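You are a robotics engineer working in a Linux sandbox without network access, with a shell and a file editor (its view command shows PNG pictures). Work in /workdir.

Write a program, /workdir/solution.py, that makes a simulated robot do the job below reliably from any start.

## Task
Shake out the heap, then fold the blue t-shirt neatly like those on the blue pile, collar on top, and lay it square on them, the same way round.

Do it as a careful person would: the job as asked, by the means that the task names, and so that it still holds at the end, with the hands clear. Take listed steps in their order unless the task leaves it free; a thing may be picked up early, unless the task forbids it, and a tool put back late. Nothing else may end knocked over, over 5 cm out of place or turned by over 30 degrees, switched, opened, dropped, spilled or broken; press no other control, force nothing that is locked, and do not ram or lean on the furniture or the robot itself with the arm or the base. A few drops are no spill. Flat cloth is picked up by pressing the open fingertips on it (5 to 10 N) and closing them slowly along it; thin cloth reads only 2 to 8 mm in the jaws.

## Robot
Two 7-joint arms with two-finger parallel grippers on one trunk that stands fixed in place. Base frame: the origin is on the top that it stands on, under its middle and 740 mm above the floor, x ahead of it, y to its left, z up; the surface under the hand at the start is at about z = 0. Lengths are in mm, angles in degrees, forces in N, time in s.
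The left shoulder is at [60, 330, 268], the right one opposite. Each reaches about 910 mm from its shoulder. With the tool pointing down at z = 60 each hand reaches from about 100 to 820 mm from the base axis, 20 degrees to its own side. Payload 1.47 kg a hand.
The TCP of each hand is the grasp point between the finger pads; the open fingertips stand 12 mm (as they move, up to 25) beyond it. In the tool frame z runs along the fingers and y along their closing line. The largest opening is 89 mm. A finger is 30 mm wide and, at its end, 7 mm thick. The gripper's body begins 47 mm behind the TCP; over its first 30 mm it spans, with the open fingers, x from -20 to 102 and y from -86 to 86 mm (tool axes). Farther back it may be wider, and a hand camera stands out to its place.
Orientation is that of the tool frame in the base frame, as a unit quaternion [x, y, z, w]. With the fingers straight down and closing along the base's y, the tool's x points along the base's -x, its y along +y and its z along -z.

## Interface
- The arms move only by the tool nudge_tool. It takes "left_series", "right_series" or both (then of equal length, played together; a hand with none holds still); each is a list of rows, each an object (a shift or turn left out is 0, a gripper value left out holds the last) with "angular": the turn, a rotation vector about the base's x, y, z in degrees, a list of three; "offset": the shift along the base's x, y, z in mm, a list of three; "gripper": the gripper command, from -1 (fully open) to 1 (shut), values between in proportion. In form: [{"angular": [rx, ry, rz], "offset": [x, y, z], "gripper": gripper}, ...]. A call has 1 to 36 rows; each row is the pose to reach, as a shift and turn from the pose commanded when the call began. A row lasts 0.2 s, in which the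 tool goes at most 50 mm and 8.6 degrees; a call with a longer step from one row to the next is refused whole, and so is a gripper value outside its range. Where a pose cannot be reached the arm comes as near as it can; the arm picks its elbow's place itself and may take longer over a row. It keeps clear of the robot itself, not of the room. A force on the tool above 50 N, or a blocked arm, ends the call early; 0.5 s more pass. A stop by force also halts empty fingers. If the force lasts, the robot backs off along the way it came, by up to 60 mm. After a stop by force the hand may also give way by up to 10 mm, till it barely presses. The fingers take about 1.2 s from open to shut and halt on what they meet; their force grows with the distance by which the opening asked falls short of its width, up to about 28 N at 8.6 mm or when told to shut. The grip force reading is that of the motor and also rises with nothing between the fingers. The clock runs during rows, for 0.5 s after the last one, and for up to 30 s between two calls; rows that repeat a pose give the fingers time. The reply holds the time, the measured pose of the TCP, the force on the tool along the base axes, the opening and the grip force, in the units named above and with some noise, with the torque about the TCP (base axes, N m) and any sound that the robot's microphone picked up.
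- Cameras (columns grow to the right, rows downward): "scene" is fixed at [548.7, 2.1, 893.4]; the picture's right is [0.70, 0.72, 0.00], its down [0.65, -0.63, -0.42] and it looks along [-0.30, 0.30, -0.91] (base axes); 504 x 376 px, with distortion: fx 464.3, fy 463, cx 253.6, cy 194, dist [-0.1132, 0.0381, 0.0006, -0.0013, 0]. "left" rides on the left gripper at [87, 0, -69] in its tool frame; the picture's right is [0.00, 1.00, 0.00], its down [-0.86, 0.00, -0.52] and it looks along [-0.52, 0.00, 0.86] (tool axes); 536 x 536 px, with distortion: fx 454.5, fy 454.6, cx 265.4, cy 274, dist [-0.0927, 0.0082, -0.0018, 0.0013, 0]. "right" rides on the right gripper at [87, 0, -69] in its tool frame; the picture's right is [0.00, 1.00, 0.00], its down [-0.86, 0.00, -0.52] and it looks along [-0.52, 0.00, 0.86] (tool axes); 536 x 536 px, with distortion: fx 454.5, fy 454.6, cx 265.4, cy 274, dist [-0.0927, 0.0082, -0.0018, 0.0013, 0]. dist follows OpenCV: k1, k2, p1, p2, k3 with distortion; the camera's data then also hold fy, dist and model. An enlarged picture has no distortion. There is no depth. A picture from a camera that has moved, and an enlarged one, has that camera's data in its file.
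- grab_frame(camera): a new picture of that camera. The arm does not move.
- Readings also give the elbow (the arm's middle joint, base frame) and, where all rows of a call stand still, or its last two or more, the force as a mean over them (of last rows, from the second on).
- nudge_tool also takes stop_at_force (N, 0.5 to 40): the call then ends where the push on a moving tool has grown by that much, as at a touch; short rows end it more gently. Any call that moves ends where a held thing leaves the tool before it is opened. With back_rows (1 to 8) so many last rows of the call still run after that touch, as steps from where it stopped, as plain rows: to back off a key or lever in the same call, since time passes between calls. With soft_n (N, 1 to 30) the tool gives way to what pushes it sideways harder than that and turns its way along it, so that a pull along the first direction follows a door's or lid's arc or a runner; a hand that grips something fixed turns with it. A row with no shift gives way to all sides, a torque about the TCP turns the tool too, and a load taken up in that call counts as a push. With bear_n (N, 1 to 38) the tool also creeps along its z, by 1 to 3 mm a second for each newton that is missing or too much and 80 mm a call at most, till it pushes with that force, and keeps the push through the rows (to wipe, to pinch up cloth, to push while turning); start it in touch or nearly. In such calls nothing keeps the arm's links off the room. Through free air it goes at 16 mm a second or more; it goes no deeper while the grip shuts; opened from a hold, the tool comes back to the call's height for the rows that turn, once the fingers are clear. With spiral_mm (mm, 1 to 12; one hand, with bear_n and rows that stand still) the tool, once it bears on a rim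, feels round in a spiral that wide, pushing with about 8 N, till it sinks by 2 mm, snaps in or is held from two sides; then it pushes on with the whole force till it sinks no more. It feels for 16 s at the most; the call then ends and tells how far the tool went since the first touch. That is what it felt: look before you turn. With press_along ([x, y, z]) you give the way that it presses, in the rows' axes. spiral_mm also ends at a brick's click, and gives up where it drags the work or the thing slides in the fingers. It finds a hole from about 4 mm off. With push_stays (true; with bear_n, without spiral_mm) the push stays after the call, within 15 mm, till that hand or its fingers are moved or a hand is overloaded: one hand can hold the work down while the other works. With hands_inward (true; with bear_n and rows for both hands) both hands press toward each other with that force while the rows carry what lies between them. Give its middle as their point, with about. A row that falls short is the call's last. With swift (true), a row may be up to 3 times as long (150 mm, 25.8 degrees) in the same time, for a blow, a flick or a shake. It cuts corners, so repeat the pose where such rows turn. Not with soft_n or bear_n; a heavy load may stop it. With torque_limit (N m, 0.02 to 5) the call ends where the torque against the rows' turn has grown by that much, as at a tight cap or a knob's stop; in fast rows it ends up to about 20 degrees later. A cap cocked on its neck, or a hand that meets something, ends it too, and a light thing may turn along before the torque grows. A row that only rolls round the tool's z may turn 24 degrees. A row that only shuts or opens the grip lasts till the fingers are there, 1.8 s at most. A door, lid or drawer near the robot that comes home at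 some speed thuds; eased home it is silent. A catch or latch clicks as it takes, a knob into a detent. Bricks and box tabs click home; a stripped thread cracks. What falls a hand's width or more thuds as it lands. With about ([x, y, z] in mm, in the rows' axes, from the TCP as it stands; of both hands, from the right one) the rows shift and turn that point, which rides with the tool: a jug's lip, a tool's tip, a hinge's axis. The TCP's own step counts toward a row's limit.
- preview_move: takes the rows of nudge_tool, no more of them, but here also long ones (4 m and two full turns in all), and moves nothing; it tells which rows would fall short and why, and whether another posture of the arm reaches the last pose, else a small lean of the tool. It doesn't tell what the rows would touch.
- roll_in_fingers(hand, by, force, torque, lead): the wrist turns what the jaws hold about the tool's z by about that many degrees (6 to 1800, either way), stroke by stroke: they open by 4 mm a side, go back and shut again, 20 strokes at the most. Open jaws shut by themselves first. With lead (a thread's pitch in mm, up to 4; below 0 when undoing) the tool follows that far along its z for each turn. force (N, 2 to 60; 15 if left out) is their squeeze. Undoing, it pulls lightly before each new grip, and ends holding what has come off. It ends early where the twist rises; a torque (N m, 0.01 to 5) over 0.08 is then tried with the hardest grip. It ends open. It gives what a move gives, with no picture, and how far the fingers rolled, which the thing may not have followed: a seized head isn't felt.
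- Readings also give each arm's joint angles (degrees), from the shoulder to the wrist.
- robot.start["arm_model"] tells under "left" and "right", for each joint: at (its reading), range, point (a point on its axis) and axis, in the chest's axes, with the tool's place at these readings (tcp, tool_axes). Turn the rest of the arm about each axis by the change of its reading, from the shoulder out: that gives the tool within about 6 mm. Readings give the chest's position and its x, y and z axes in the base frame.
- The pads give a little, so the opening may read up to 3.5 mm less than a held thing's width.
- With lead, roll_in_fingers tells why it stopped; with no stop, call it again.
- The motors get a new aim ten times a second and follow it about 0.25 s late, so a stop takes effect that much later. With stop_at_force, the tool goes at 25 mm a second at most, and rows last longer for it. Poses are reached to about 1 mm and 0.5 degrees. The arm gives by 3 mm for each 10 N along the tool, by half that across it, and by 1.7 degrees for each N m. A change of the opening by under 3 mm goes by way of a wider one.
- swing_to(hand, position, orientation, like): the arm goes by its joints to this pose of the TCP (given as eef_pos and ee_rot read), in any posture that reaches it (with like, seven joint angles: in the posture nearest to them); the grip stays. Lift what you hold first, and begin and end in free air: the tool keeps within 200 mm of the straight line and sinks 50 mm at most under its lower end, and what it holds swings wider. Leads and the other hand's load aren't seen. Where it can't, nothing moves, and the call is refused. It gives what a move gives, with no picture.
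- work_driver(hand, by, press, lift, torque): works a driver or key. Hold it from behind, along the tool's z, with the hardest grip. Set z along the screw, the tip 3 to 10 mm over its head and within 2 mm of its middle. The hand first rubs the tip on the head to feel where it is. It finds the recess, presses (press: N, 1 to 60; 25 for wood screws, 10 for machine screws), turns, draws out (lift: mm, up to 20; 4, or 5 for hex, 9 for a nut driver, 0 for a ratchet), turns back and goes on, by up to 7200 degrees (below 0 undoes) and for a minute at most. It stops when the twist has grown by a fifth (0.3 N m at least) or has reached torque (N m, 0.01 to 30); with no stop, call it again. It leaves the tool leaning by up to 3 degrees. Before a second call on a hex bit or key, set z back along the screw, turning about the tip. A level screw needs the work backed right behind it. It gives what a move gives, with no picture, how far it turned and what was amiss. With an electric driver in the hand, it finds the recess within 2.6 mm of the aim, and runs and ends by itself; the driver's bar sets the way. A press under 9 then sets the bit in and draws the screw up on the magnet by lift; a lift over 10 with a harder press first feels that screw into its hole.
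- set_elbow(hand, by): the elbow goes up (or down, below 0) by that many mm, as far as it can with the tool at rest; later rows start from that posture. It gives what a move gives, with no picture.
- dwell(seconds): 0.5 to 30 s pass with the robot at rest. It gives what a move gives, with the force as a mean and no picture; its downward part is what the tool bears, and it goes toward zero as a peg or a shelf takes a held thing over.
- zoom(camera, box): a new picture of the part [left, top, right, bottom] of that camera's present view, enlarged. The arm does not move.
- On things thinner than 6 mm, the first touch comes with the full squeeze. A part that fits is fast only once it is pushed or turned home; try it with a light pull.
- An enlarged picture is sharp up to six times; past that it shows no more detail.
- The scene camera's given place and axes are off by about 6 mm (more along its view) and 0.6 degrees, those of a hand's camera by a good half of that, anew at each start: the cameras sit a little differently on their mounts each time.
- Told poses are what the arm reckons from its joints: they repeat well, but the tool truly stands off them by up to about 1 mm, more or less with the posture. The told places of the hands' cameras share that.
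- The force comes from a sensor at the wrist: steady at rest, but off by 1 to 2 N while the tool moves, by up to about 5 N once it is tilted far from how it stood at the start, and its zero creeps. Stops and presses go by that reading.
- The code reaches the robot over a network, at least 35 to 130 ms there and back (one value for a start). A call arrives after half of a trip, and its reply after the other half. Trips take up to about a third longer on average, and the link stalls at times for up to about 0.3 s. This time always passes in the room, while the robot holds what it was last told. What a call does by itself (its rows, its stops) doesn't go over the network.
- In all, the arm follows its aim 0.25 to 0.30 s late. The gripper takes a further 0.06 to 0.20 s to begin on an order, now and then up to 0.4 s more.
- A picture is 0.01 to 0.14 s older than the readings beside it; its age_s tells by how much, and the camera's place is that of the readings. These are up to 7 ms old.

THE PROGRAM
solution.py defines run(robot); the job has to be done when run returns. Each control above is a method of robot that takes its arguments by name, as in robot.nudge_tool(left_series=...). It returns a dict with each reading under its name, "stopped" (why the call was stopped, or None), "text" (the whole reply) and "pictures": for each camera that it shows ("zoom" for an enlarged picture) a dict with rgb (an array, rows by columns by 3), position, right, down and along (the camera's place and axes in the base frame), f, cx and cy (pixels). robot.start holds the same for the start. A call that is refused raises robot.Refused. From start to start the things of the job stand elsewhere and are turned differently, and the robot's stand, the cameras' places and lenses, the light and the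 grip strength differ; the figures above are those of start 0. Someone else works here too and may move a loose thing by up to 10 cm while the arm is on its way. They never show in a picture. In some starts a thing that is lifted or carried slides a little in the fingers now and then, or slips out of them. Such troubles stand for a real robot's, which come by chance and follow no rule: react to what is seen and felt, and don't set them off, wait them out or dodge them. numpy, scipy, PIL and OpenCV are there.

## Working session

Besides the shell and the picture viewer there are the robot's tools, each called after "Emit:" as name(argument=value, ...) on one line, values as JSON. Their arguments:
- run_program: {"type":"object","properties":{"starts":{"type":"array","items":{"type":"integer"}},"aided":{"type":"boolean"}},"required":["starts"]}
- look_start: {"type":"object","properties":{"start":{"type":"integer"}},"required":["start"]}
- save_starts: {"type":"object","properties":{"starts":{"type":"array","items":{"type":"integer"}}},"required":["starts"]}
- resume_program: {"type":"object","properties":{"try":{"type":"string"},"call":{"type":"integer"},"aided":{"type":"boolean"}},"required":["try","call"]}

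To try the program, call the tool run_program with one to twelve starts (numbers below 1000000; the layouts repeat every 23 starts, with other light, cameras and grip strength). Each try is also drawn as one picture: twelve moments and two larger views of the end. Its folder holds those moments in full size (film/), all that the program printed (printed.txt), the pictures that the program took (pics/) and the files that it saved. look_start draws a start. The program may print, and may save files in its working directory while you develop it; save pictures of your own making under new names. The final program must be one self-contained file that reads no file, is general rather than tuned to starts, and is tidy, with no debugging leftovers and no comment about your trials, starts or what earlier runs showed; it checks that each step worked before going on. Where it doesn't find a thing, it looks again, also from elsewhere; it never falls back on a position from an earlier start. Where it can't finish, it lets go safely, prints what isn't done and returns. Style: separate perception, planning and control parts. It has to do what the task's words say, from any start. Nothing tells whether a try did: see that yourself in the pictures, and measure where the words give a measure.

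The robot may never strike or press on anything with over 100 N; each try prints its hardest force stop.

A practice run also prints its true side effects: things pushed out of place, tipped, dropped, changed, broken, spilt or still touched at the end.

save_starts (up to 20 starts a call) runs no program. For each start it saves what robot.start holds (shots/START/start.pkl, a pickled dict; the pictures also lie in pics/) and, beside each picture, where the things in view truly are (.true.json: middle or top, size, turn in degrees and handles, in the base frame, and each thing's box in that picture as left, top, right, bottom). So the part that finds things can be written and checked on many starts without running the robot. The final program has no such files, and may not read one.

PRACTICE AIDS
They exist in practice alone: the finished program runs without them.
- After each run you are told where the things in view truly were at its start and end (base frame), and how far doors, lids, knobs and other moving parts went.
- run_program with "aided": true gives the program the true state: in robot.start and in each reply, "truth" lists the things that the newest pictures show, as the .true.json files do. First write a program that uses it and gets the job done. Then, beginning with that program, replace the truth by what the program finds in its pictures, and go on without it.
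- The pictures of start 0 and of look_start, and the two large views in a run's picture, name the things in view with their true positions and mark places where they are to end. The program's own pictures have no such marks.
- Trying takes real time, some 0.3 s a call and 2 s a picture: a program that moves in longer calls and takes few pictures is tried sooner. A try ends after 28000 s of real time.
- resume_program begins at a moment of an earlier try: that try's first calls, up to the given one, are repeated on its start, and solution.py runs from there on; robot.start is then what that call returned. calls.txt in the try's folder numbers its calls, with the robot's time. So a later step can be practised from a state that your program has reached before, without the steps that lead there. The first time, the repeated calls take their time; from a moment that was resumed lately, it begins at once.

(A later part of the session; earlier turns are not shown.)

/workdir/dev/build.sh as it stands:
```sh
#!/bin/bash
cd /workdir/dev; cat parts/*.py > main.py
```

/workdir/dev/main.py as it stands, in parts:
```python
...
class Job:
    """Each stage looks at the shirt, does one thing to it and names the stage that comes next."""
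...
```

```bash
cd /workdir/dev/parts; cat c_arms.py d_cloth.py
```

```text
# ---------------------------------------------------------------------------------------------------
# Planning: the arms
# ---------------------------------------------------------------------------------------------------

HOVER = 165.0
MAST = Spheres(np.array([(-10.0, 0.0, z) for z in range(30, 750, 45)]), np.array([55.0] * 2 + [22.0] * 14))


@dataclass
class Stance:
    """An arm at given joint angles."""
    joints: np.ndarray
    tcp: np.ndarray
    axes: np.ndarray
    points: np.ndarray
    joint_axes: np.ndarray

    def links(self):
        shoulder, elbow, wrist = self.points[[0, 3, 4]]
        centres = np.vstack([np.outer([0.3, 0.65], shoulder * [0, 0, 1]) + shoulder * [1, 1, 0],
                             np.linspace(shoulder, elbow, 4), np.linspace(elbow, wrist, 5)[1:]])
        return Spheres(centres, np.array([70.0] * 5 + [80.0] + [65.0] * 4))

    def hand(self, gap):
        knuckle = 10.0 + 0.4 * gap
        shape = np.array([(0, 0, -240, 55), (0, 0, -170, 52), (0, 0, -100, 52), (0, knuckle, -55, 40),
                          (0, -knuckle, -55, 40), (80, 0, -75, 24), (0, 0, 0, 22)], float)
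        return Spheres(self.tcp + shape[:, :3] @ self.axes.T, shape[:, 3])

    def body(self, gap=OPEN):
        return Spheres.join([self.links(), self.hand(gap)])


class Arm:
    """The kinematics of one arm, from the model that the robot gives."""

    def __init__(self, start, hand):
        model, chest = start["arm_model"][hand], np.array(start["chest position"])
        self.model_joints, self.limits = np.array(model["at"]), np.array(model["range"])
        self.points, self.tcp = np.array(model["point"]) + chest, np.array(model["tcp"]) + chest
        self.joint_axes = np.array([unit(axis) for axis in model["axis"]])
        self.axes = Rotation.from_matrix(np.array(model["tool_axes"]).T).as_matrix()
        self.shoulder = self.points[0]
        self.upper_arm, self.forearm = norm(np.diff(self.points[[0, 3, 4]], axis=0))
        wrist = (self.points[4] - self.tcp) @ self.axes
        self.wrist_aside, self.wrist_behind = norm(wrist[:2]), -wrist[2]

    def stance(self, joints):
        turn, shift, points, axes = np.eye(3), np.zeros(3), [], []
        for point, axis, angle in zip(self.points, self.joint_axes, np.radians(joints - self.model_joints)):
            points.append(turn @ point + shift)
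            axes.append(turn @ axis)
            turn = turn @ turn_matrix(axis * angle)
            shift = points[-1] - turn @ point
        return Stance(joints, turn @ self.tcp + shift, turn @ self.axes, np.array(points), np.array(axes))

    def approach(self, stance, pose, free=np.ones(7), rounds=6):
        """Move to a pose by the least joint motion, as the robot does; gives the stance and the miss."""
        goal = pose.axes
        for left in range(rounds, -1, -1):
            error = np.r_[(pose.position - stance.tcp) / 1000, turn_vector(goal @ stance.axes.T)]
            miss = 1000 * norm(error[:3]) + 300 * norm(error[3:])
            if miss < 1.0 or left == 0:
                return stance, miss
            jacobian = np.vstack([np.cross(stance.joint_axes, stance.tcp - stance.points).T / 1000,
                                  stance.joint_axes.T]) * free
            change = np.degrees(jacobian.T @ np.linalg.solve(jacobian @ jacobian.T + 1e-4 * np.eye(6), error))
            stance = self.stance(stance.joints + change * min(1.0, 25.0 / max(np.abs(change).max(), 1e-9)))

    def posture(self, pose, twist=0.0):
        """The elbow-up stance for a pose, the upper arm twisted as given; None if out of reach."""
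        aim = heading(pose.position - self.wrist_behind * pose.axes[:, 2] - self.shoulder)
        model_aim = heading(self.joint_axes[1]) - 90.0
        base = wrap(self.model_joints[0] + np.sign(self.joint_axes[0, 2]) * (aim - model_aim))
        guess = self.stance(np.array([base, 0, twist, 120, 0, 60, 0.0]))
        roll = np.degrees(Rotation.from_matrix(pose.axes @ guess.axes.T).as_rotvec() @ guess.joint_axes[6])
        guess = self.stance(guess.joints + roll * np.eye(7)[6])
        stance, miss = self.approach(guess, pose, 1 - np.eye(7)[2], rounds=14)
        return self.stance(np.r_[stance.joints[:6], wrap(stance.joints[6])]) if miss < 2 else None


@dataclass
class Step:
    """Poses to pass through together, one for each grip, and the mm that a row may cover on the way."""
    poses: tuple
    pace: float = 45.0
    swift: bool = False
    least_rows: int = 1


@dataclass
class Plan:
    """Who carries out a list of steps: for each grip the hand, its half turn and its first stance."""
    hands: tuple
    turns: tuple
    stances: tuple
    swept: Spheres
    margin: float

    def assign(self, steps):
        """The steps with their poses keyed by hand."""
        return [replace(step, poses={hand: replace(pose, yaw=pose.yaw + turn)
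                                     for hand, turn, pose in zip(self.hands, self.turns, step.poses)})
                for step in steps]


class ArmPlanner:
    """Rehearses motions on the arm models. A margin is the mm to spare at the tightest spot."""

    AMPLE = 30.0

    def __init__(self, start):
        self.arms = {hand: Arm(start, hand) for hand in HANDS}
        self.cameras = {hand: start["pictures"][hand] for hand in HANDS}
        self.table = Table([], [])

    def margin(self, hand, stance, gap=OPEN):
        """The room from joint limits, full stretch, walls, the mast and the arm's own base."""
        arm, tool = self.arms[hand], stance.hand(gap)
        elbow, wrist = stance.points[[3, 4]]
        spare_angle = np.minimum(stance.joints - arm.limits[:, 0], arm.limits[:, 1] - stance.joints).min()
        column = Spheres(stance.links().centres[:3], np.full(3, 70.0))
        return min(4 * (spare_angle - 4), arm.upper_arm + arm.forearm - 6 - norm(wrist - arm.shoulder),
                   (self.table.wall_distance(np.array([elbow[:2], wrist[:2]])) - [145, 125]).min(),
                   (self.table.wall_distance(tool.centres[:, :2]) - tool.radii).min() - 15,
                   stance.body(gap).gap_to(MAST) - 15, tool.gap_to(column) - 25)

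    def rehearse(self, hand, poses):
        """The best way for one arm to follow the poses: its stances and their margin."""
        arm, best = self.arms[hand], (None, -np.inf)
        for twist in (0, -15, 15, -30, 30):
            stance, stances, margin = arm.posture(poses[0], twist), [], np.inf
            if stance is None:
                break
            for pose in poses:
                stance, miss = arm.approach(stance, pose)
                stances.append(stance)
                margin = min(margin, self.margin(hand, stance, pose.gap), np.inf if miss < 3 else -miss)
                if margin < max(best[1], -60):
                    break
            else:
                best = (stances, margin) if margin > best[1] + 3 else best
            if best[1] > self.AMPLE:
                break
        return best

    def plan(self, steps, stances, choices=None):
        """Find hands and half turns for the steps' grips. The plan's margin is below zero if none will do."""
        count = len(steps[0].poses)
        rows = [steps[0].poses]
        for before, after in zip(steps, steps[1:]):
            pairs = list(zip(before.poses, after.poses))
            n = max(int(max(norm(b.position - a.position) / 110, a.turn_to(b) / 25)) + 1 for a, b in pairs)
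            rows += [[a.toward(b, (i + 1) / n) for a, b in pairs] for i in range(n)]
        best, best_score = Plan((), (), (), None, -np.inf), -np.inf
        for hands in choices or itertools.permutations(HANDS, count):
            options = []
            for i, hand in enumerate(hands):
                tried = [(turn, *self.rehearse(hand, [replace(row[i], yaw=row[i].yaw + turn) for row in rows]))
                         for turn in (0, 180)]
                options.append([(turn, path, margin, [s.body(row[i].gap) for s, row in zip(path, rows)])
                                for turn, path, margin in tried if path])
            for combination in itertools.product(*options):
                turns, paths, margins, bodies = zip(*combination)
                margin = min(margins)
                if count == 2:
                    margin = min(margin, min(a.gap_to(b) for a, b in zip(*bodies)) - 15)
                travel = sum(np.abs(path[0].joints - stances[hand].joints).max() for hand, path in zip(hands, paths))
                score = min(margin, self.AMPLE) - 0.02 * travel
                if score > best_score:
                    swept = Spheres.join([body for part in bodies for body in part])
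                    best, best_score = Plan(hands, turns, tuple(path[0] for path in paths), swept, margin), score
        return best

    def swing_margin(self, hand, start, goal, obstacle):
        """The margin of a straight move in joint angles; what its two ends lack is not held against it."""
        shares = np.linspace(0, 1, 3 + int(np.abs(goal.joints - start.joints).max() / 15))
        path = [self.arms[hand].stance(start.joints + (goal.joints - start.joints) * k) for k in shares]
        margins = np.array([(self.margin(hand, s), s.body(60.0).gap_to(obstacle) - 10, s.tcp[2] - HOVER + 45)
                            for s in path])
        return float((margins - np.minimum(0, np.minimum(margins[0], margins[-1]) - 5)).min())

    def resting_places(self, hand, stance):
        """Stances with the hand drawn in, all round the shoulder, the nearest first."""
        arm, places = self.arms[hand], []
        for angle, reach in itertools.product(range(-120, 121, 20), (290, 400)):
            place = arm.posture(Pose(lifted(arm.shoulder[:2] + reach * direction(angle), 240), angle - 180, OPEN))
            if place is not None:
                places.append(arm.stance(np.r_[place.joints[:6], stance.joints[6]]))
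        places = [p for p in places if self.margin(hand, p) > 10 and (not self.table.edges or self.table.inside(p.tcp[:2]) > -150)]
        return sorted(places, key=lambda p: np.abs(p.joints - stance.joints).max())

    def out_of_the_way(self, hand, stance, room):
        """A stance for an idle hand, where room(body) is ample or else greatest."""
        if room(stance.body()) > self.AMPLE:
            return stance
        return max(self.resting_places(hand, stance) + [stance], key=lambda p: min(room(p.body()), self.AMPLE))

    def route(self, stances, goals):
        """Swings (hand, stance) that bring both arms to their goals in turn, by way of a rest if need be."""
        def margin_of(swings):
            now, least = dict(stances), np.inf
            for hand, goal in swings:
                least = min(least, self.swing_margin(hand, now[hand], goal, now[other(hand)].body(60.0)),
                            goal.body(34.0).gap_to(now[other(hand)].body(34.0)))
                now[hand] = goal
            return least

        def candidates():
            for order in (HANDS, HANDS[::-1]):
                yield [(hand, goals[hand]) for hand in order if goals[hand] is not stances[hand]]
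            rests = [[(hand, p) for p in self.resting_places(hand, stances[hand])[:12]] for hand in HANDS]
            for hand, rest in itertools.chain(*zip(*rests)):
                yield [(hand, rest), (other(hand), goals[other(hand)]), (hand, goals[hand])]

        best, best_margin = None, -15.0
        for swings in candidates():
            margin = margin_of(swings)
            if margin > 0:
                return swings
            if margin > best_margin:
                best, best_margin = swings, margin
        if best is None:
            raise Setback("the arms have no free way to the next step")
        return best

    def camera_pose(self, xy, height, yaw):
        """The pose that has the hand's camera look straight down from a place."""
        pose = Pose(lifted(xy, height), yaw, OPEN, CAMERA_TILT * direction(yaw + 180))
        return replace(pose, position=pose.position - pose.axes @ CAMERA_IN_TOOL)

    def share_in_view(self, hand, pose, points):
        axes, tip = pose.axes, np.radians(CAMERA_TILT)
        camera = dict(self.cameras[hand], position=pose.position + axes @ CAMERA_IN_TOOL, right=axes[:, 1],
                      down=axes @ [-np.cos(tip), 0, -np.sin(tip)], along=axes @ [-np.sin(tip), 0, np.cos(tip)])
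        return Shot(camera, True).project(points)[2].mean()

    def viewpoint(self, region, stances, hands=HANDS, lowest=480.0):
        """A hand, and stances for both arms, that show a region of the table from above."""
        middle, points = (region.min(0) + region.max(0)) / 2, lifted(region, 0)
        shifts = [np.zeros(2)] + [r * direction(a) for r in (60, 130, 220) for a in range(0, 360, 45)]
        options = []
        for hand, shift, height, skew in itertools.product(hands, shifts, (lowest, 580.0, 660.0), range(-90, 91, 30)):
            outward = middle + shift - self.arms[hand].shoulder[:2]
            if 150 < norm(outward) < 700:
                cost = norm(shift) + 0.2 * height + 0.15 * abs(skew) + 0.05 * norm(outward)
                options.append((cost, hand, (middle + shift, height, heading(outward) - 180 + skew)))
        best, best_cost = None, np.inf
        for cost, hand, place in sorted(options, key=lambda option: option[0]):
            if cost > best_cost:
                break
            pose = self.camera_pose(*place)
            cost += 6000 * (1 - self.share_in_view(hand, pose, points))
            stance = self.arms[hand].posture(pose) if cost < best_cost else None
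            if stance is not None and self.margin(hand, stance) > 15:
                best, best_cost = (hand, stance, lifted(*place[:2])), cost
        if best is None:
            raise Setback("no camera can be brought over the place")
        hand, stance, eye = best
        idle = self.out_of_the_way(other(hand), stances[other(hand)], lambda body: min(
            body.gap_to(stance.body()), body.gap_to_sight(eye, points).min() + 15))
        return hand, {hand: stance, other(hand): idle}


# ---------------------------------------------------------------------------------------------------
# Planning: the cloth
# ---------------------------------------------------------------------------------------------------

PINCH_GAP = 34.0
PINCH_HEIGHT = 6.0
HEM_GRIP = 142.0
SLEEVE_GRIP = 250.0

# Paths of the hands as (s, z) in the frame where the shirt is to lie.
HANG, HANG_SHAKEN = (230, 425), (90, 395)
LAY = [(90, 345), (400, 35), (420, 10)]
RAISE, RAISE_SHAKEN = (230, 475), (90, 445)
FLING = [(270, 465), (-10, 465), (-10, 465), (120, 355), (410, 45), (435, 10)]


@dataclass
class Workplace:
    """Where the shirt is to lie, and on which side of it (+1 or -1 in t) the left hand works."""
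    frame: Frame
    left_side: int
    margin: float


class WorkplaceFinder:
    """Rates all places and headings on the table with a quick planar model of the arms."""

    def __init__(self, planner, pile):
        self.arms, self.table, self.pile = planner.arms, planner.table, pile
        middles = np.stack(np.meshgrid(np.arange(100, 700, 20.0), np.arange(-500, 500, 20.0)), -1).reshape(-1, 2)
        middles = middles[self.table.inside(middles) > 200]
        self.angles = np.repeat(np.arange(0, 360, 7.5), len(middles))
        self.origins = np.tile(middles, (48, 1)) - SHIRT_LENGTH / 2 * direction(self.angles)
        self.pile_hand = min(HANDS, key=lambda hand: norm(pile.centre - self.arms[hand].shoulder[:2]))

    def at(self, s, t):
        return self.origins + s * direction(self.angles) + t * direction(self.angles + 90)

    def reach(self, hand, xy, z):
        arm = self.arms[hand]
        base = arm.shoulder[:2]
        radius = norm(xy - base)
        outward = (xy - base) / radius[:, None]
        out, up = radius - arm.wrist_aside, z + 25 + arm.wrist_behind - arm.shoulder[2]
        span = np.hypot(out, up)
        bend = np.arccos(np.clip((arm.upper_arm ** 2 + span ** 2 - arm.forearm ** 2) / (2 * arm.upper_arm * span), -1, 1))
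        elbow = base + outward * (arm.upper_arm * np.cos(np.arctan2(up, out) + bend))[:, None]
        return np.min([arm.upper_arm + arm.forearm - 10 - span, radius - 215,
                       self.table.wall_distance(xy) - 85, self.table.wall_distance(base + outward * out[:, None]) - 125,
                       self.table.wall_distance(elbow) - 120, self.beside(hand, xy, MAST.centres[0, :2]) - 85,
                       norm(xy - MAST.centres[0, :2]) - 125,
                       norm(xy - self.arms[other(hand)].shoulder[:2]) - 170], 0)

    def beside(self, hand, xy, points):
        """How far points lie from the line between a shoulder and its hand."""
        base = self.arms[hand].shoulder[:2]
        share = np.clip(((points - base) * (xy - base)).sum(-1) / norm(xy - base) ** 2, 0, 1)
        return norm(base + share[:, None] * (xy - base) - points)

    def both(self, left, right, z):
        """The margin with the two hands at (s, t) places, their arms not crossed."""
        left, right = self.at(*left), self.at(*right)
        apart = np.minimum(self.beside("left", left, right), self.beside("right", right, left))
        (lx, ly), (rx, ry) = (left - self.arms["right"].shoulder[:2]).T, (right - self.arms["right"].shoulder[:2]).T
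        (ax, ay), (bx, by) = (left - self.arms["left"].shoulder[:2]).T, (right - self.arms["left"].shoulder[:2]).T
        crossed = (rx * ly - ry * lx < 0) & (bx * ay - by * ax < 0)
        return np.min([self.reach("left", left, z), self.reach("right", right, z), np.where(crossed, -200, apart - 100)], 0)

    def either(self, moves):
        """The margin of two-handed moves (first place, second place, z), whichever hand takes which."""
        return np.maximum(np.min([self.both(a, b, z) for a, b, z in moves], 0),
                          np.min([self.both(b, a, z) for a, b, z in moves], 0))

    def free(self, outline):
        points = np.array([self.at(s, t) for s, t in densify(np.array(outline, float), 60)])
        posts = [arm.shoulder[:2] for arm in self.arms.values()] + [MAST.centres[0, :2]]
        return np.min([self.table.inside(points) - 10, self.pile.distance(points) - 10]
                      + [norm(points - post) - 75 for post in posts], 0).min(0)

    def best(self, margins, left_side):
        margins = np.array(margins)
        i = np.argmin(np.exp(-np.clip(margins, -300, 300) / 15).sum(0))
        return Workplace(Frame(self.origins[i], self.angles[i]), left_side, float(margins[:, i].min()))

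    def for_shaking(self):
        room = self.free([(120, -170), (430, -260), (430, 260), (120, 170)])
        return [self.best([room] + [self.both((s, side * SLEEVE_GRIP), (s, -side * SLEEVE_GRIP), z)
                                    for s, z in [HANG, HANG_SHAKEN] + LAY], side) for side in (1, -1)]

    def for_folding(self):
        margins = [self.free(OUTLINE), self.reach(self.pile_hand, self.at(225, 0), 0),
                   self.reach(self.pile_hand, self.at(110, 0), 250),
                   self.either([((s, 72), (s, -72), 10) for s in (425, 60)])]
        margins += [self.either([((120, side * 225), (415, side * 150), 0), ((120, -side * 50), (415, 0), 10)])
                    for side in (1, -1)]
        return [self.best(margins + [self.both((s, side * HEM_GRIP), (s, -side * HEM_GRIP), z)
                                     for s, z in [RAISE, RAISE_SHAKEN] + FLING], side) for side in (1, -1)]


@dataclass
class Grip:
    """Where to pinch: the place, the heading from the edge into the cloth, the opening and the tips' height."""
    xy: np.ndarray
    inward: float
    gap: float = PINCH_GAP
    z: float = PINCH_HEIGHT
    lean: tuple = (0.0, 0.0)

    def pose(self, xy=None, z=None, turn=0.0, gap=0.0):
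        return fingertips(self.xy if xy is None else xy, self.z if z is None else z, self.inward + turn, gap, self.lean)


def approach_steps(grips):
    return [Step(tuple(g.pose(z=HOVER - 20, gap=g.gap) for g in grips)), Step(tuple(g.pose(gap=g.gap) for g in grips))]


def release_steps(last, gap, wipe=(0.0, 0.0)):
    """Open, stroke the edge flat along wipe, and rise."""
    wipe = np.asarray(wipe, float)
    steps = [Step(tuple(p.moved(gap=gap) for p in last.poses), least_rows=3)]
    if wipe.any():
        steps.append(Step(tuple(p.moved(wipe, 15, gap=gap) for p in last.poses)))
    return steps + [Step(tuple(p.moved(1.5 * wipe, max(90, HOVER - p.position[2]), gap=gap) for p in last.poses))]


class Carry:
    """Poses of two grips, the left hand's first, that hold the shirt between them across a workplace."""

    def __init__(self, grips, place):
        self.grips, self.place = grips, place
        line = grips[0].xy - grips[1].xy
        self.middle, self.half = grips[0].xy - line / 2, norm(line) / 2
        self.line = 90 + wrap(heading(line) - 90)
        self.turn = 90 + wrap(place.frame.angle + 90 * place.left_side - 90) - self.line

    def step(self, middle, z, share=1.0, **options):
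        arm = self.half * direction(self.line + share * self.turn)
        return Step(tuple(g.pose(middle + sign * arm, z, share * self.turn) for g, sign in zip(self.grips, (1, -1))),
                    **options)

    def through(self, path, **options):
        return [self.step(self.place.frame.at(s, 0), z, **options) for s, z in path]

    def shake(self, rest, shaken):
        return self.through([shaken, shaken, rest, rest] * 3, pace=149.0, swift=True)


def fold_steps(grips, travels, landing):
    """Carry pinched edges inward by their travels, on arcs about the fold line."""
    steps = []
    for angle in (30, 60, 90, 120, 150, 170, 180):
        poses = []
        for grip, travel in zip(grips, travels):
            ahead = 14 + (travel - 14) * (1 - np.cos(np.radians(angle))) / 2
            rise = (travel - 6) / 2 * np.sin(np.radians(angle)) * (0.85 if travel > 200 else 1.0)
            poses.append(grip.pose(grip.xy + ahead * direction(grip.inward), rise + landing * angle / 180))
        steps.append(Step(tuple(poses), least_rows=2))
    return steps


def transfer_steps(grip, pile, length):
    """Lift a folded shirt by its fold, so that it hangs, and draw it over the pile from the collar's end."""
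    turn = wrap(pile.frame.angle - grip.inward)
    top, ahead = pile.height, direction(grip.inward)
    lift = [Step((grip.pose(grip.xy + 15 * ahead, grip.z + 90),), least_rows=4),
            Step((grip.pose(grip.xy + 105 * ahead, length + 30),), least_rows=6)]
    path = [(-70, length + 25, 35), (-70, length + 25, 35), (-70, length + 25, 35), (20, length + 5, 25),
            (length - 65, top + 45, 25), (length - 30, top + 14, 15)]
    return lift, [Step((grip.pose(pile.frame.at(s, 0), z, turn),), pace) for s, z, pace in path]
```

```bash
cd /workdir/dev/parts; cat e_control.py; sed -n 1,200p f_job.py
```

```text
# ---------------------------------------------------------------------------------------------------
# Control
# ---------------------------------------------------------------------------------------------------

class Hands:
    """Moves the arms and checks that they did as they were told."""

    HOLDING = 1.0
    FIRM = 2.1

    def __init__(self, robot, planner):
        self.robot, self.planner = robot, planner
        self.reading = robot.start
        self.gaps = {hand: self.opening(hand) for hand in HANDS}

    def opening(self, hand):
        return self.reading[hand + "_finger_gap"]

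    def stances(self):
        return {hand: self.planner.arms[hand].stance(np.array(self.reading[hand + "_joint angles"])) for hand in HANDS}

    def pose(self, hand, near_yaw=0.0):
        axes = Rotation.from_quat(self.reading[hand + "_ee_rot"]).as_matrix()
        lean = np.degrees(np.arccos(np.clip(-axes[2, 2], -1, 1))) * unit(axes[:2, 2])
        yaw = heading(-tilt(lean).T @ axes[:, 0])
        return Pose(np.array(self.reading[hand + "_eef_pos"]), near_yaw + wrap(yaw - near_yaw), self.gaps[hand], lean)

    def shot(self, camera, picture=None):
        picture = picture or self.robot.grab_frame(camera=camera)["pictures"][camera]
        links = Spheres.join([stance.links() if hand == camera else stance.body(self.gaps[hand])
                              for hand, stance in self.stances().items()])
        return Shot(picture, camera in HANDS, Spheres(links.centres, links.radii + 5))

    def _call(self, control, **arguments):
        try:
            self.reading = control(**arguments)
        except self.robot.Refused as refusal:
            raise Setback(f"the robot refused a move: {refusal}") from refusal

    def follow(self, steps, **options):
        """Pass through steps whose poses are keyed by hand. Cloth that slips out does not end the motion."""
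        for swift, group in itertools.groupby(steps, lambda step: step.swift):
            group = list(group)
            poses, rows = {hand: self.pose(hand, pose.yaw) for hand, pose in group[0].poses.items()}, []
            for step in group:
                n = max([step.least_rows] + [int(np.ceil(max(norm(goal.position - poses[hand].position) / step.pace,
                                                             poses[hand].turn_to(goal) / 8.0)))
                                             for hand, goal in step.poses.items()])
                rows += [{hand: poses[hand].toward(goal, (i + 1) / n) for hand, goal in step.poses.items()}
                         for i in range(n)]
                poses = step.poses
            for first in range(0, len(rows), 36):
                self._send(rows[first:first + 36], **options, **({"swift": True} if swift else {}))
                if self.reading["stopped"] and "stop_at_force" in options:
                    return
                if self.reading["stopped"]:
                    raise Setback(self.reading["stopped"])
                for hand, goal in rows[first:first + 36][-1].items():
                    if norm(goal.position - self.pose(hand).position) > 14:
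                        raise Setback(f"the {hand} hand fell short of its goal")

    def _send(self, rows, **options):
        series = {}
        for hand in rows[0]:
            start = self.pose(hand, rows[0][hand].yaw)
            series[hand + "_series"] = [{
                "offset": (row[hand].position - start.position).tolist(),
                "angular": np.degrees(turn_vector(row[hand].axes @ start.axes.T)).tolist(),
                "gripper": float(np.clip(1 - 2 * row[hand].gap / OPEN, -1, 1))} for row in rows]
        self._call(self.robot.nudge_tool, **series, **options)
        self.gaps.update({hand: pose.gap for hand, pose in rows[-1].items()})

    def set_gaps(self, gaps):
        poses = {hand: self.pose(hand).moved(gap=gap) for hand, gap in gaps.items() if abs(gap - self.gaps[hand]) > 3}
        if poses:
            self.follow([Step(poses)])

    def rise(self):
        low = {hand: self.pose(hand) for hand in HANDS if self.pose(hand).position[2] < HOVER - 20}
        if low:
            self.follow([Step({hand: pose.moved(z=HOVER - pose.position[2]) for hand, pose in low.items()})])

    def swing(self, hand, goal):
        """Go to a stance by the joints, in pieces short enough for the tool to keep near a straight line."""
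        arm, start = self.planner.arms[hand], self.stances()[hand]
        middle = arm.stance((start.joints + goal.joints) / 2)
        for stance in [middle] * int(norm(middle.tcp - (start.tcp + goal.tcp) / 2) > 130) + [goal]:
            self._call(self.robot.swing_to, hand=hand, position=stance.tcp.tolist(), like=stance.joints.tolist(),
                       orientation=Rotation.from_matrix(stance.axes).as_quat().tolist())
            if self.reading["stopped"] or norm(self.pose(hand).position - stance.tcp) > 14:
                raise Setback(f"the {hand} arm did not finish its swing")

    def travel(self, goals):
        """Bring the arms to stances; a hand without one stays."""
        self.rise()
        stances = self.stances()
        goals = {hand: goals[hand] if hand in goals and np.abs(goals[hand].joints - now.joints).max() > 1 else now
                 for hand, now in stances.items()}
        for hand, goal in self.planner.route(stances, goals):
            self.swing(hand, goal)

    def pinch(self, hands):
        """Press the open fingertips on the cloth and shut them slowly along it."""
        series = {}
        for hand in hands:
            grips = np.linspace(1 - 2 * self.gaps[hand] / OPEN, 1, 6)[[0, 0, 1, 2, 3, 4, 5, 5, 5]]
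            series[hand + "_series"] = [{"gripper": float(grip), "angular": [0, 0, 0.3 * (i % 2)]}
                                        for i, grip in enumerate(grips)]
            self.gaps[hand] = 0.0
        self._call(self.robot.nudge_tool, bear_n=6, **series)

    def take(self, down, inward):
        """Go down to poses keyed by hand and pinch; a hand with a poor hold tries again farther in."""
        for attempt in range(3):
            if attempt:
                self.follow([Step({hand: self.pose(hand, pose.yaw).moved(z=4, gap=pose.gap) for hand, pose in down.items()},
                                  least_rows=2),
                             Step({hand: pose.moved(z=25) for hand, pose in down.items()})])
                down = {hand: pose.moved(7 * direction(inward[hand])) for hand, pose in down.items()}
            self.follow([Step(down)])
            self.pinch(down)
            print("pinch", {hand: self.opening(hand) for hand in down})
            down = {hand: pose for hand, pose in down.items() if self.opening(hand) < self.FIRM}
            if not down:
                return
        if any(self.opening(hand) < self.HOLDING for hand in down):
            raise Setback("the fingers got no hold of the cloth")

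    def check_hold(self, hands):
        if any(self.opening(hand) < self.HOLDING for hand in hands):
            raise Setback("the cloth slipped out of the fingers")


# ---------------------------------------------------------------------------------------------------
# The job
# ---------------------------------------------------------------------------------------------------

class Job:
    """Each stage looks at the shirt, does one thing to it and names the stage that comes next."""

    ROUNDS = 40

    def __init__(self, robot):
        self.robot = robot
        self.planner = ArmPlanner(robot.start)
        self.hands = Hands(robot, self.planner)
        self.pile = self.region = self.patch = self.frame = self.workplaces = None
        self.shakes = self.flings = 0
        self.open_sides = ()

    def run(self):
        stage = self.survey
        for _ in range(self.ROUNDS):
            try:
                stage = stage()
            except Setback as setback:
                print(f"Setback: {setback}")
                self.let_go()
            if stage is None:
                return True
        return False

    # Looking

    def view(self, region, height=0.0, cell=2.0, **options):
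        hand, goals = self.planner.viewpoint(region, self.hands.stances(), **options)
        self.hands.travel(goals)
        self.hands.set_gaps({hand: OPEN})
        half = np.ptp(region, axis=0).max() / 2 + 110
        return hand, TopView(self.hands.shot(hand), (region.min(0) + region.max(0)) / 2, half, height, cell)

    def look_round(self):
        """Pictures all round, for which only the wrists turn."""
        shots = [self.hands.shot(camera) for camera in ("scene",) + HANDS]
        for hand in HANDS:
            arm, joints = self.planner.arms[hand], self.hands.stances()[hand].joints
            rolls = sorted(wrap(joints[6] + np.array([120.0, 240.0])).clip(-165, 165), key=lambda r: abs(r - joints[6]))
            for roll in rolls:
                self.hands.swing(hand, arm.stance(np.r_[joints[:6], roll]))
                shots.append(self.hands.shot(hand))
        return shots

    def cloth_in(self, view, with_pile=False):
        allowed = self.planner.table.inside(view.xy) > -20
        if self.pile is not None and not with_pile:
            on_top = view.xy + (view.camera[:2] - view.xy) * (self.pile.height - view.height) / (view.camera[2] - view.height)
            allowed &= (self.pile.distance(view.xy) > 18) & (self.pile.distance(on_top) > 18)
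        return view.patches(allowed)

    def survey(self):
        shots = self.look_round()
        self.planner.table = find_table(shots)
        print("table", [(round(heading(n)), round(o)) for n, o in self.planner.table.edges], len(self.planner.table.walls))
        patches = [p for shot in shots for p in self.cloth_in(TopView(shot, (400, 100), 650, 30.0, 2.5))]
        piles = [box for box in map(folded_shirt, patches) if box is not None]
        if not piles:
            piles = [Box(Frame(p.emblem.mean(0) - [110, 0], 0), 220, 220, 30.0)
                     for p in sorted(patches, key=lambda p: -len(p.emblem))[:1] if len(p.emblem) > 100]
        if not piles:
            self.look_elsewhere()
            raise Setback("the pile is not in sight")
        self.pile = piles[0]
        self.measure_pile(with_height=True)
        self.region = self.search(shots)
        return self.spread

    def look_elsewhere(self):
        stances = self.hands.stances()
        for hand in HANDS:
            places = self.planner.resting_places(hand, stances[hand])
            self.hands.travel({hand: places[min(len(places) - 1, 6)]} if places else {})

    def search(self, shots):
        """The region of the largest piece of cloth, other than the pile, that the shots show."""
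        patches = [p for shot in shots for p in self.cloth_in(TopView(shot, (400, 100), 650, 10.0, 4.0))]
        if not patches:
            self.look_elsewhere()
            raise Setback("the shirt is not in sight")
        return surroundings(max(patches, key=lambda p: p.area * (1.0 if p.whole else 0.5)).outline, 35)

    def measure_pile(self, with_height=False):
        for margin in (45, 130):
            hand, view = self.view(densify(self.pile.corners(margin), 50), self.pile.height, 1.5)
            found = [p for p in self.cloth_in(view, with_pile=True) if p.whole and folded_shirt(p)]
            if found:
                break
        else:
            raise Setback("the pile is not where it was")
        patch = min(found, key=lambda p: norm(p.centre - self.pile.centre))
        if with_height:
            patch = self.at_true_height(hand, patch)
        self.pile, self.workplaces = folded_shirt(patch), None
        print("pile", self.pile.centre.round(), round(self.pile.frame.angle, 1), round(self.pile.length), round(self.pile.width), round(self.pile.height))

    def at_true_height(self, hand, patch):
        """The pile's patch redrawn at its own height, which a second view from beside the first gives."""
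        def redrawn(shot, height):
            found = self.cloth_in(TopView(shot, patch.centre, 220, height, 1.5), with_pile=True)
            found = [p for p in found if folded_shirt(p)]
            if not found:
                raise Setback("the pile could not be measured")
            return min(found, key=lambda p: norm(p.centre - patch.centre))

        pose, arm = self.hands.pose(hand), self.planner.arms[hand]
        beside = [arm.posture(pose.moved(110 * direction(pose.yaw + turn))) for turn in (0, 60, -60, 120, -120)]
        self.hands.travel({hand: max((s for s in beside if s is not None),
                                     key=lambda s: min(self.planner.margin(hand, s), self.planner.AMPLE))})
        height = emblem_height(patch, redrawn(self.hands.shot(hand), patch.view.height))
        return redrawn(patch.view.shot, height)

    def shirt(self):
        """The shirt as it lies now."""
        for attempt in range(4):
            if self.patch is not None:
                break
            if self.region is None:
                self.region = self.search(self.look_round())
            patches = self.cloth_in(self.view(self.region, 4.0)[1])
            if not patches:
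                self.region = None
            elif patches[0].whole or attempt == 3:
                self.patch, self.region = patches[0], surroundings(patches[0].outline, 35)
            else:
                self.region = surroundings(patches[0].outline, 60)
        if self.patch is None:
            raise Setback("the shirt is not in sight")
        return self.patch

    def places(self):
        if self.workplaces is None:
            finder = WorkplaceFinder(self.planner, self.pile)
            self.workplaces = {"shake": finder.for_shaking(), "fold": finder.for_folding()}
        return self.workplaces

    # Handling

    def best_of(self, options):
        """Of (grips, steps, hands, extra) options, the first that can be done with ease, else the easiest."""
        best = None
        for grips, steps, choices, extra in options:
            plan = self.planner.plan(approach_steps(grips) + steps, self.hands.stances(), choices)
            print("  plan", plan.hands, plan.turns, round(max(plan.margin, -999)))
            if plan.margin > -8 and (best is None or plan.margin > best[1].margin):
                best = grips, plan, extra
            if plan.margin > 5:
                break
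        return best

    def grasp(self, grips, plan):
        """Bring the hands over the grips, see that the cloth is still there, and pinch it."""
        patch, self.patch = self.patch, None
        goals = dict(zip(plan.hands, plan.stances))
        for idle in set(HANDS) - set(plan.hands):
            goals[idle] = self.planner.out_of_the_way(idle, self.hands.stances()[idle], plan.swept.gap_to)
        self.hands.set_gaps({hand: grip.gap for hand, grip in zip(plan.hands, grips)})
        self.hands.travel(goals)
        for hand, grip in zip(plan.hands, grips):
            if differs(patch, TopView(self.hands.shot(hand), grip.xy, 70, patch.view.height), grip.xy):
                self.region = surroundings(patch.outline, 100)
                raise Setback("the cloth has been moved")
        self.hands.take(plan.assign(approach_steps(grips))[1].poses,
                        {hand: grip.inward for hand, grip in zip(plan.hands, grips)})

    def let_go(self):
        """Lower what the hands hold, open them and lift them clear."""
        self.patch = None
        shut = [hand for hand in HANDS if self.hands.gaps[hand] < 10]
        poses = {hand: self.hands.pose(hand) for hand in shut if self.hands.opening(hand) > Hands.HOLDING}
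        try:
            if poses:
                floor = {hand: 45 + self.pile.height * (self.pile.distance(p.position[:2]) < 40) for hand, p in poses.items()}
                self.region = None
                self.hands.follow([Step({hand: p.moved(z=min(0.0, floor[hand] - p.position[2])) for hand, p in poses.items()})])
        except Setback as setback:
            print(f"Setback: {setback}")
        try:
            self.hands.set_gaps({hand: PINCH_GAP for hand in shut})
            self.hands.rise()
        except Setback as setback:
            print(f"Setback: {setback}")

    # Spreading

    def spread(self):
        patch = self.shirt()
        hem = find_hem(patch) if self.shakes else None
        print("spread: area", round(patch.area / 1000), "hem", hem and round(hem[1]), "print", patch.shows_print())
        if hem is None:
            self.shake_out(patch)
        elif not patch.shows_print() and self.lies_flat(patch, hem[0]):
            self.open_sides = (1, -1)
            return self.fold_side
        else:
```

```bash
cd /workdir/dev/parts; sed -n 200,400p f_job.py
```

```text
        else:
            self.fling(patch, *hem)
        return self.spread

    def lies_flat(self, patch, hem):
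        length = -hem.local(patch.outline)[:, 0].min()
        self.frame, misfit = fit_shirt(patch, Frame(hem.at(-length, 0), hem.angle))
        sleeves = [sleeve_share(patch, self.frame, side) for side in (1, -1)]
        print("  flat? length", round(length), "misfit", round(misfit, 1), "sleeves", np.round(sleeves, 2), self.frame)
        return misfit < 4.5 and length > SHIRT_LENGTH - 45 and min(sleeves) > max(0.45, 0.95 - 0.12 * self.flings)

    def shake_out(self, patch):
        """Take the cloth by its two ends, draw it taut, shake it and lay it down."""
        axis = np.linalg.eigh(np.cov(patch.points.T))[1][:, 1]
        ends = [Grip(patch.extreme(sign * axis, 12), heading(-sign * axis)) for sign in (1, -1)]
        slack = 60.0 if patch.area < 45000 else 0.0

        def options():
            for place in sorted(self.places()["shake"], key=lambda p: -p.margin):
                for grips in (ends, ends[::-1]):
                    carry = Carry(grips, place)
                    lift = [carry.step(carry.middle, 125, 0.0)]
                    carry.half = SLEEVE_GRIP
                    yield grips, lift + carry.through([HANG, HANG_SHAKEN] + LAY), [HANDS], place

        found = self.best_of(options())
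        if found is None:
            return self.drag(ends)
        grips, plan, place = found
        self.grasp(grips, plan)
        carry = Carry(grips, place)
        lift = [carry.step(carry.middle, 125, 0.0)]
        carry.half = min(carry.half + slack, SLEEVE_GRIP)
        self.hands.follow(plan.assign(lift + carry.through([HANG])))
        self.hands.check_hold(HANDS)
        carry.half = SLEEVE_GRIP + 20
        self.hands.follow(plan.assign(carry.through([HANG], pace=20.0)), stop_at_force=3)
        carry.half = min(SLEEVE_GRIP + 5, norm(self.hands.pose("left").position - self.hands.pose("right").position) / 2)
        lay = carry.through(LAY)
        self.hands.follow(plan.assign(carry.shake(HANG, HANG_SHAKEN) + lay))
        self.hands.follow(plan.assign(release_steps(lay[-1], 30.0)))
        self.shakes += 1
        self.region = place.frame.world(densify(np.array([(90, -190), (460, -300), (460, 300), (90, 190)]), 50))

    def drag(self, ends):
        """Draw the end of the cloth that is nearer to the workplace toward it."""
        middle = max(self.places()["shake"], key=lambda p: p.margin).frame.at(230, 0)
        centre = self.patch.centre

        def options():
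            for grip in sorted(ends, key=lambda g: norm(g.xy - middle)):
                way = unit(middle - centre) * np.clip(norm(middle - centre) - 60, 80, 220)
                steps = [Step((grip.pose(z=40),)), Step((grip.pose(grip.xy + way, 30),)), Step((grip.pose(grip.xy + way, 12),))]
                yield [grip], steps, None, (steps, way)

        found = self.best_of(options())
        if found is None:
            raise Setback("the cloth is out of reach")
        grips, plan, (steps, way) = found
        outline = self.patch.outline
        self.grasp(grips, plan)
        self.hands.follow(plan.assign(steps))
        self.hands.follow(plan.assign(release_steps(steps[-1], 30.0)))
        self.region = surroundings(np.vstack([outline, outline + way]), 35)

    def fling(self, patch, hem, width):
        """Take the hem by its corners, shake the shirt and throw it out on its front."""
        corners = {}
        for side in (1, -1):
            t = side * (width / 2 - 18)
            corners[side] = Grip(hem.at(edge_along(patch, hem.at(-60, t), hem.angle) - 60 - 8, t), hem.angle + 180)
        flip = -1 if patch.shows_print() else 1

        def options():
            for place in sorted(self.places()["fold"], key=lambda p: -p.margin):
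                grips = [corners[flip * place.left_side], corners[-flip * place.left_side]]
                carry = Carry(grips, place)
                lift = [carry.step(carry.middle, 60, 0.0), carry.step(place.frame.at(RAISE[0], 0), 225, 0.5)] + carry.through([RAISE])
                throw = carry.shake(RAISE, RAISE_SHAKEN) + carry.through(FLING, pace=140.0, swift=True)
                yield grips, lift + carry.through([RAISE_SHAKEN] + FLING), [HANDS], (place, lift, throw, carry)

        found = self.best_of(options())
        if found is None:
            return self.shake_out(patch)
        grips, plan, (place, lift, throw, carry) = found
        self.grasp(grips, plan)
        self.hands.follow(plan.assign(lift))
        self.hands.check_hold(HANDS)
        self.hands.follow(plan.assign(carry.shake(RAISE, RAISE_SHAKEN)))
        self.hands.follow(plan.assign(carry.through(FLING, pace=140.0, swift=True)))
        self.hands.follow(plan.assign(release_steps(throw[-1], 30.0)))
        self.flings += 1
        self.region = surroundings(place.frame.world(OUTLINE), 35)

    # Folding

    def fold_line(self, s):
        """Where a side's fold is to lie: a little narrower toward the hem, so that half stays hidden."""
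        return self.pile.width / 2 + 3 - 9 * np.clip(s / self.pile.length - 1, 0, 1)

    def fold_side(self):
        patch = self.shirt()
        self.frame, misfit = fit_shirt(patch, self.frame, self.open_sides)
        print("side: misfit", round(misfit, 1), self.frame)
        if misfit > 8 or patch.shows_print():
            return self.spread
        side, frame = self.open_sides[0], self.frame
        inward = frame.angle - 90 * side
        deep = frame.local(patch.view.xy[patch.depth > 11]) * [1, side]
        upper = deep[deep[:, 0] < 230]
        cuff = upper[upper[:, 1] > upper[:, 1].max() - 8].mean(0)
        s = edge_along(patch, frame.at(300, side * 130), frame.angle) + 300 - 25
        corner = (s, edge_along(patch, frame.at(s, 0), inward + 180) - 10)
        grips = [Grip(frame.at(s, side * t), inward) for s, t in (cuff, corner)]
        steps = fold_steps(grips, [2 * (t - self.fold_line(s) + 4) - 22 for s, t in (cuff, corner)], 12.0)
        release = release_steps(steps[-1], 20.0, 20 * direction(inward))
        print("  cuff", np.round(cuff), "corner", np.round(corner))
        found = self.best_of([(grips, steps + release, None, None)])
        if found is None:
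            raise Setback("the side is out of reach")
        self.grasp(grips, found[1])
        self.hands.follow(found[1].assign(steps))
        self.hands.follow(found[1].assign(release))
        self.open_sides = self.open_sides[1:]
        return self.fold_side if self.open_sides else self.fold_half

    def fold_half(self):
        patch = self.shirt()
        strip = fit_box(patch, self.frame.angle)
        frame = self.frame = strip.frame
        print("half: strip", round(strip.length), round(strip.width), "out", round(strip.distance(patch.outline).max()),
              [(s, round(edge_along(patch, frame.at(s, 0), frame.angle + 90)), round(edge_along(patch, frame.at(s, 0), frame.angle - 90))) for s in (60, 130, 200, 300, 400)])
        length = self.pile.length + 6

        def options():
            for t, lean in ((70, 0), (74, 6), (74, 12)):
                ends = [300 + edge_along(patch, frame.at(300, side * (t - 8)), frame.angle) - 8 for side in (1, -1)]
                grips = [Grip(frame.at(s, side * t), frame.angle + 180, z=7.0, lean=-side * lean * frame.across)
                         for s, side in zip(ends, (1, -1))]
                steps = fold_steps(grips, [2 * (s - length) - 60 for s in ends], 24.0)
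                release = release_steps(steps[-1], 20.0, -15 * frame.along)
                yield grips, steps + release, None, (steps, release)

        found = self.best_of(options())
        if found is None:
            raise Setback("the hem is out of reach")
        grips, plan, (steps, release) = found
        print("  grips", [frame.local(g.xy).round() for g in grips])
        self.grasp(grips, plan)
        self.hands.follow(plan.assign(steps))
        self.hands.follow(plan.assign(release))
        self.region = densify(Box(frame, length, strip.width).corners(50), 50)
        return self.transfer

    def transfer(self):
        self.measure_pile()
        patch = self.shirt()
        bundle = fit_box(patch, self.frame.angle)
        print("transfer: bundle", round(bundle.length), round(bundle.width), "out", round(bundle.distance(patch.outline).max()), bundle.frame)
        grip = Grip(bundle.frame.at(bundle.length - 14, 0), bundle.frame.angle + 180, gap=44.0, z=9.0)
        lift, lay = transfer_steps(grip, self.pile, bundle.length)
        release = release_steps(lay[-1], 35.0)
        found = self.best_of([([grip], lift + lay + release, None, None)])
        if found is None:
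            raise Setback("the pile is out of reach")
        plan = found[1]
        self.grasp([grip], plan)
        self.hands.follow(plan.assign(lift + lay[:3]))
        self.hands.check_hold(plan.hands)
        self.hands.follow(plan.assign(lay[3:]))
        self.hands.follow(plan.assign(release))
        return self.inspect

    def inspect(self):
        view = self.view(densify(self.pile.corners(45), 50), self.pile.height + 18, 1.5)[1]
        patch = self.cloth_in(view, with_pile=True)[0]
        box = fit_box(patch, self.pile.frame.angle)
        local = self.pile.frame.local(patch.outline)
        print("inspect: box", round(box.length), round(box.width), round(box.frame.angle - self.pile.frame.angle, 1),
              "s", local[:, 0].min().round(), (local[:, 0].max() - self.pile.length).round(),
              "t", (local[:, 1].min() + self.pile.width / 2).round(), (local[:, 1].max() - self.pile.width / 2).round(),
              "emblem", len(patch.emblem) and self.pile.frame.local(emblem_centre(patch)).round())
        return None


def run(robot):
    if not Job(robot).run():
        print("Not done: the shirt does not lie neatly folded on the pile.")
```

```bash
cd /workdir/dev; cat > variant.py <<'EOF'
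class Stop(BaseException): pass
def apply(m,run,start,log):
    m.Job.ROUNDS=14
EOF
./build.sh
```

```text
(no output)
```

Emit:
run_program(starts=[2300,2301,2302,2304,2305,2306,2307,2308], aided=true)

```text
start 2300: the program ran to its end; ended at 253 s after 182 calls; force stops 0; side effects: none; picture: runs/023_start2300/film.png
truly, at the start (base frame, mm): blue t-shirt middle [545.0, 201.0, 36.0], its own corners (two of the hem, then the upper outer ends) [[483.0, 250.0, 2.0], [546.0, 214.0, 2.0], [526.0, 99.0, 1.0], [553.0, 300.0, 1.0]], the middle of its top edge [603.0, 140.0, 5.0], 19% lying open; folded blue t-shirt middle [306.0, 450.0, 31.0], turned -130.0 degrees; folded blue t-shirt middle [320.0, 446.0, 10.0], turned -133.0 degrees
truly, at the end (base frame, mm): blue t-shirt middle [545.0, 201.0, 36.0], its own corners (two of the hem, then the upper outer ends) [[483.0, 250.0, 2.0], [546.0, 214.0, 2.0], [526.0, 99.0, 1.0], [553.0, 300.0, 1.0]], the middle of its top edge [603.0, 140.0, 5.0], 19% lying open; folded blue t-shirt middle [306.0, 450.0, 31.0], turned -130.0 degrees; folded blue t-shirt middle [320.0, 446.0, 10.0], turned -133.0 degrees

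start 2301: the program ran to its end; ended at 420 s after 210 calls; force stops 0; side effects: none; picture: runs/023_start2301/film.png
truly, at the start (base frame, mm): blue t-shirt middle [487.0, 148.0, 36.0], its own corners (two of the hem, then the upper outer ends) [[427.0, 199.0, 2.0], [489.0, 161.0, 2.0], [464.0, 47.0, 1.0], [498.0, 247.0, 1.0]], the middle of its top edge [542.0, 86.0, 5.0], 19% lying open; folded blue t-shirt middle [359.0, 472.0, 31.0], turned -127.0 degrees; folded blue t-shirt middle [374.0, 471.0, 10.0], turned -130.0 degrees
truly, at the end (base frame, mm): blue t-shirt middle [390.0, 58.0, 4.0], its own corners (two of the hem, then the upper outer ends) [[657.0, 10.0, 10.0], [443.0, -189.0, 2.0], [201.0, 28.0, 4.0], [397.0, 265.0, 15.0]], the middle of its top edge [247.0, 201.0, 2.0], 92% lying open

start 2302: the program ran to its end; ended at 168 s after 101 calls; force stops 0; side effects: none; picture: runs/023_start2302/film.png
truly, at the start (base frame, mm): blue t-shirt middle [531.0, 228.0, 36.0], its own corners (two of the hem, then the upper outer ends) [[475.0, 283.0, 2.0], [534.0, 240.0, 2.0], [501.0, 129.0, 1.0], [550.0, 325.0, 1.0]], the middle of its top edge [582.0, 161.0, 5.0], 19% lying open; folded blue t-shirt middle [404.0, 491.0, 31.0], turned -135.0 degrees; folded blue t-shirt middle [413.0, 486.0, 10.0], turned -137.0 degrees
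truly, at the end (base frame, mm): blue t-shirt middle [348.0, 114.0, 13.0], its own corners (two of the hem, then the upper outer ends) [[297.0, 180.0, 9.0], [264.0, 136.0, 13.0], [356.0, 170.0, 21.0], [296.0, 105.0, 15.0]], the middle of its top edge [256.0, 201.0, 2.0], 26% lying open; folded blue t-shirt middle [404.0, 491.0, 31.0], turned -135.0 degrees; folded blue t-shirt middle [413.0, 486.0, 10.0], turned -137.0 degrees

start 2304: the program ran to its end; ended at 269 s after 184 calls; force stops 0; side effects: none; picture: runs/023_start2304/film.png
truly, at the start (base frame, mm): blue t-shirt middle [592.0, 284.0, 36.0], its own corners (two of the hem, then the upper outer ends) [[526.0, 328.0, 2.0], [592.0, 297.0, 2.0], [580.0, 181.0, 1.0], [592.0, 384.0, 1.0]], the middle of its top edge [654.0, 229.0, 5.0], 20% lying open; folded blue t-shirt middle [416.0, 526.0, 31.0], turned -128.0 degrees; folded blue t-shirt middle [431.0, 524.0, 10.0], turned -131.0 degrees
truly, at the end (base frame, mm): blue t-shirt middle [592.0, 284.0, 36.0], its own corners (two of the hem, then the upper outer ends) [[526.0, 328.0, 2.0], [592.0, 297.0, 2.0], [580.0, 181.0, 1.0], [592.0, 384.0, 1.0]], the middle of its top edge [654.0, 229.0, 5.0], 20% lying open; folded blue t-shirt middle [416.0, 526.0, 31.0], turned -128.0 degrees; folded blue t-shirt middle [431.0, 524.0, 10.0], turned -131.0 degrees

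start 2305: the program ran to its end; ended at 365 s after 185 calls; force stops 0; side effects: none; picture: runs/023_start2305/film.png
truly, at the start (base frame, mm): blue t-shirt middle [413.0, 454.0, 36.0], its own corners (two of the hem, then the upper outer ends) [[335.0, 468.0, 2.0], [408.0, 466.0, 2.0], [444.0, 355.0, 1.0], [373.0, 545.0, 1.0]], the middle of its top edge [492.0, 427.0, 5.0], 20% lying open; folded blue t-shirt middle [114.0, 545.0, 31.0], turned -79.0 degrees; folded blue t-shirt middle [125.0, 557.0, 10.0], turned -82.0 degrees
truly, at the end (base frame, mm): blue t-shirt middle [354.0, -124.0, 15.0], its own corners (two of the hem, then the upper outer ends) [[273.0, -188.0, 4.0], [321.0, -213.0, 13.0], [349.0, -174.0, 11.0], [308.0, -126.0, 9.0]], the middle of its top edge [271.0, -203.0, 2.0], 25% lying open

start 2306: the program ran to its end; ended at 421 s after 213 calls; force stops 0; side effects: none; picture: runs/023_start2306/film.png
truly, at the start (base frame, mm): blue t-shirt middle [457.0, 147.0, 36.0], its own corners (two of the hem, then the upper outer ends) [[404.0, 206.0, 2.0], [461.0, 160.0, 2.0], [421.0, 50.0, 1.0], [482.0, 244.0, 1.0]], the middle of its top edge [503.0, 78.0, 5.0], 19% lying open; folded blue t-shirt middle [359.0, 484.0, 31.0], turned -138.0 degrees; folded blue t-shirt middle [367.0, 478.0, 10.0], turned -140.0 degrees
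truly, at the end (base frame, mm): blue t-shirt middle [397.0, 76.0, 4.0], its own corners (two of the hem, then the upper outer ends) [[664.0, 34.0, 4.0], [442.0, -183.0, 12.0], [205.0, 66.0, 4.0], [397.0, 257.0, 19.0]], the middle of its top edge [262.0, 223.0, 2.0], 91% lying open

start 2307: the program ran to its end; ended at 451 s after 213 calls; force stops 0; side effects: none; picture: runs/023_start2307/film.png
truly, at the start (base frame, mm): blue t-shirt middle [483.0, 157.0, 36.0], its own corners (two of the hem, then the upper outer ends) [[411.0, 189.0, 2.0], [481.0, 170.0, 2.0], [489.0, 53.0, 1.0], [466.0, 255.0, 1.0]], the middle of its top edge [554.0, 112.0, 5.0], 19% lying open; folded blue t-shirt middle [325.0, 446.0, 31.0], turned -137.0 degrees; folded blue t-shirt middle [333.0, 439.0, 10.0], turned -139.0 degrees
truly, at the end (base frame, mm): blue t-shirt middle [361.0, 55.0, 4.0], its own corners (two of the hem, then the upper outer ends) [[629.0, 3.0, 2.0], [407.0, -215.0, 15.0], [163.0, 43.0, 8.0], [380.0, 253.0, 18.0]], the middle of its top edge [222.0, 198.0, 2.0], 92% lying open

start 2308: the program ran to its end; ended at 51 s after 79 calls; force stops 0; side effects: print tee is still touched; picture: runs/023_start2308/film.png
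truly, at the start (base frame, mm): blue t-shirt middle [472.0, 147.0, 36.0], its own corners (two of the hem, then the upper outer ends) [[415.0, 202.0, 2.0], [475.0, 160.0, 2.0], [444.0, 47.0, 1.0], [489.0, 245.0, 1.0]], the middle of its top edge [524.0, 82.0, 5.0], 20% lying open; folded blue t-shirt middle [289.0, 431.0, 31.0], turned -135.0 degrees; folded blue t-shirt middle [298.0, 426.0, 10.0], turned -137.0 degrees
truly, at the end (base frame, mm): blue t-shirt middle [174.0, 48.0, 23.0], its own corners (two of the hem, then the upper outer ends) [[48.0, 60.0, 11.0], [182.0, 57.0, 2.0], [385.0, 93.0, 1.0], [-42.0, 86.0, 1.0]], the middle of its top edge [214.0, 99.0, 2.0], 32% lying open
```

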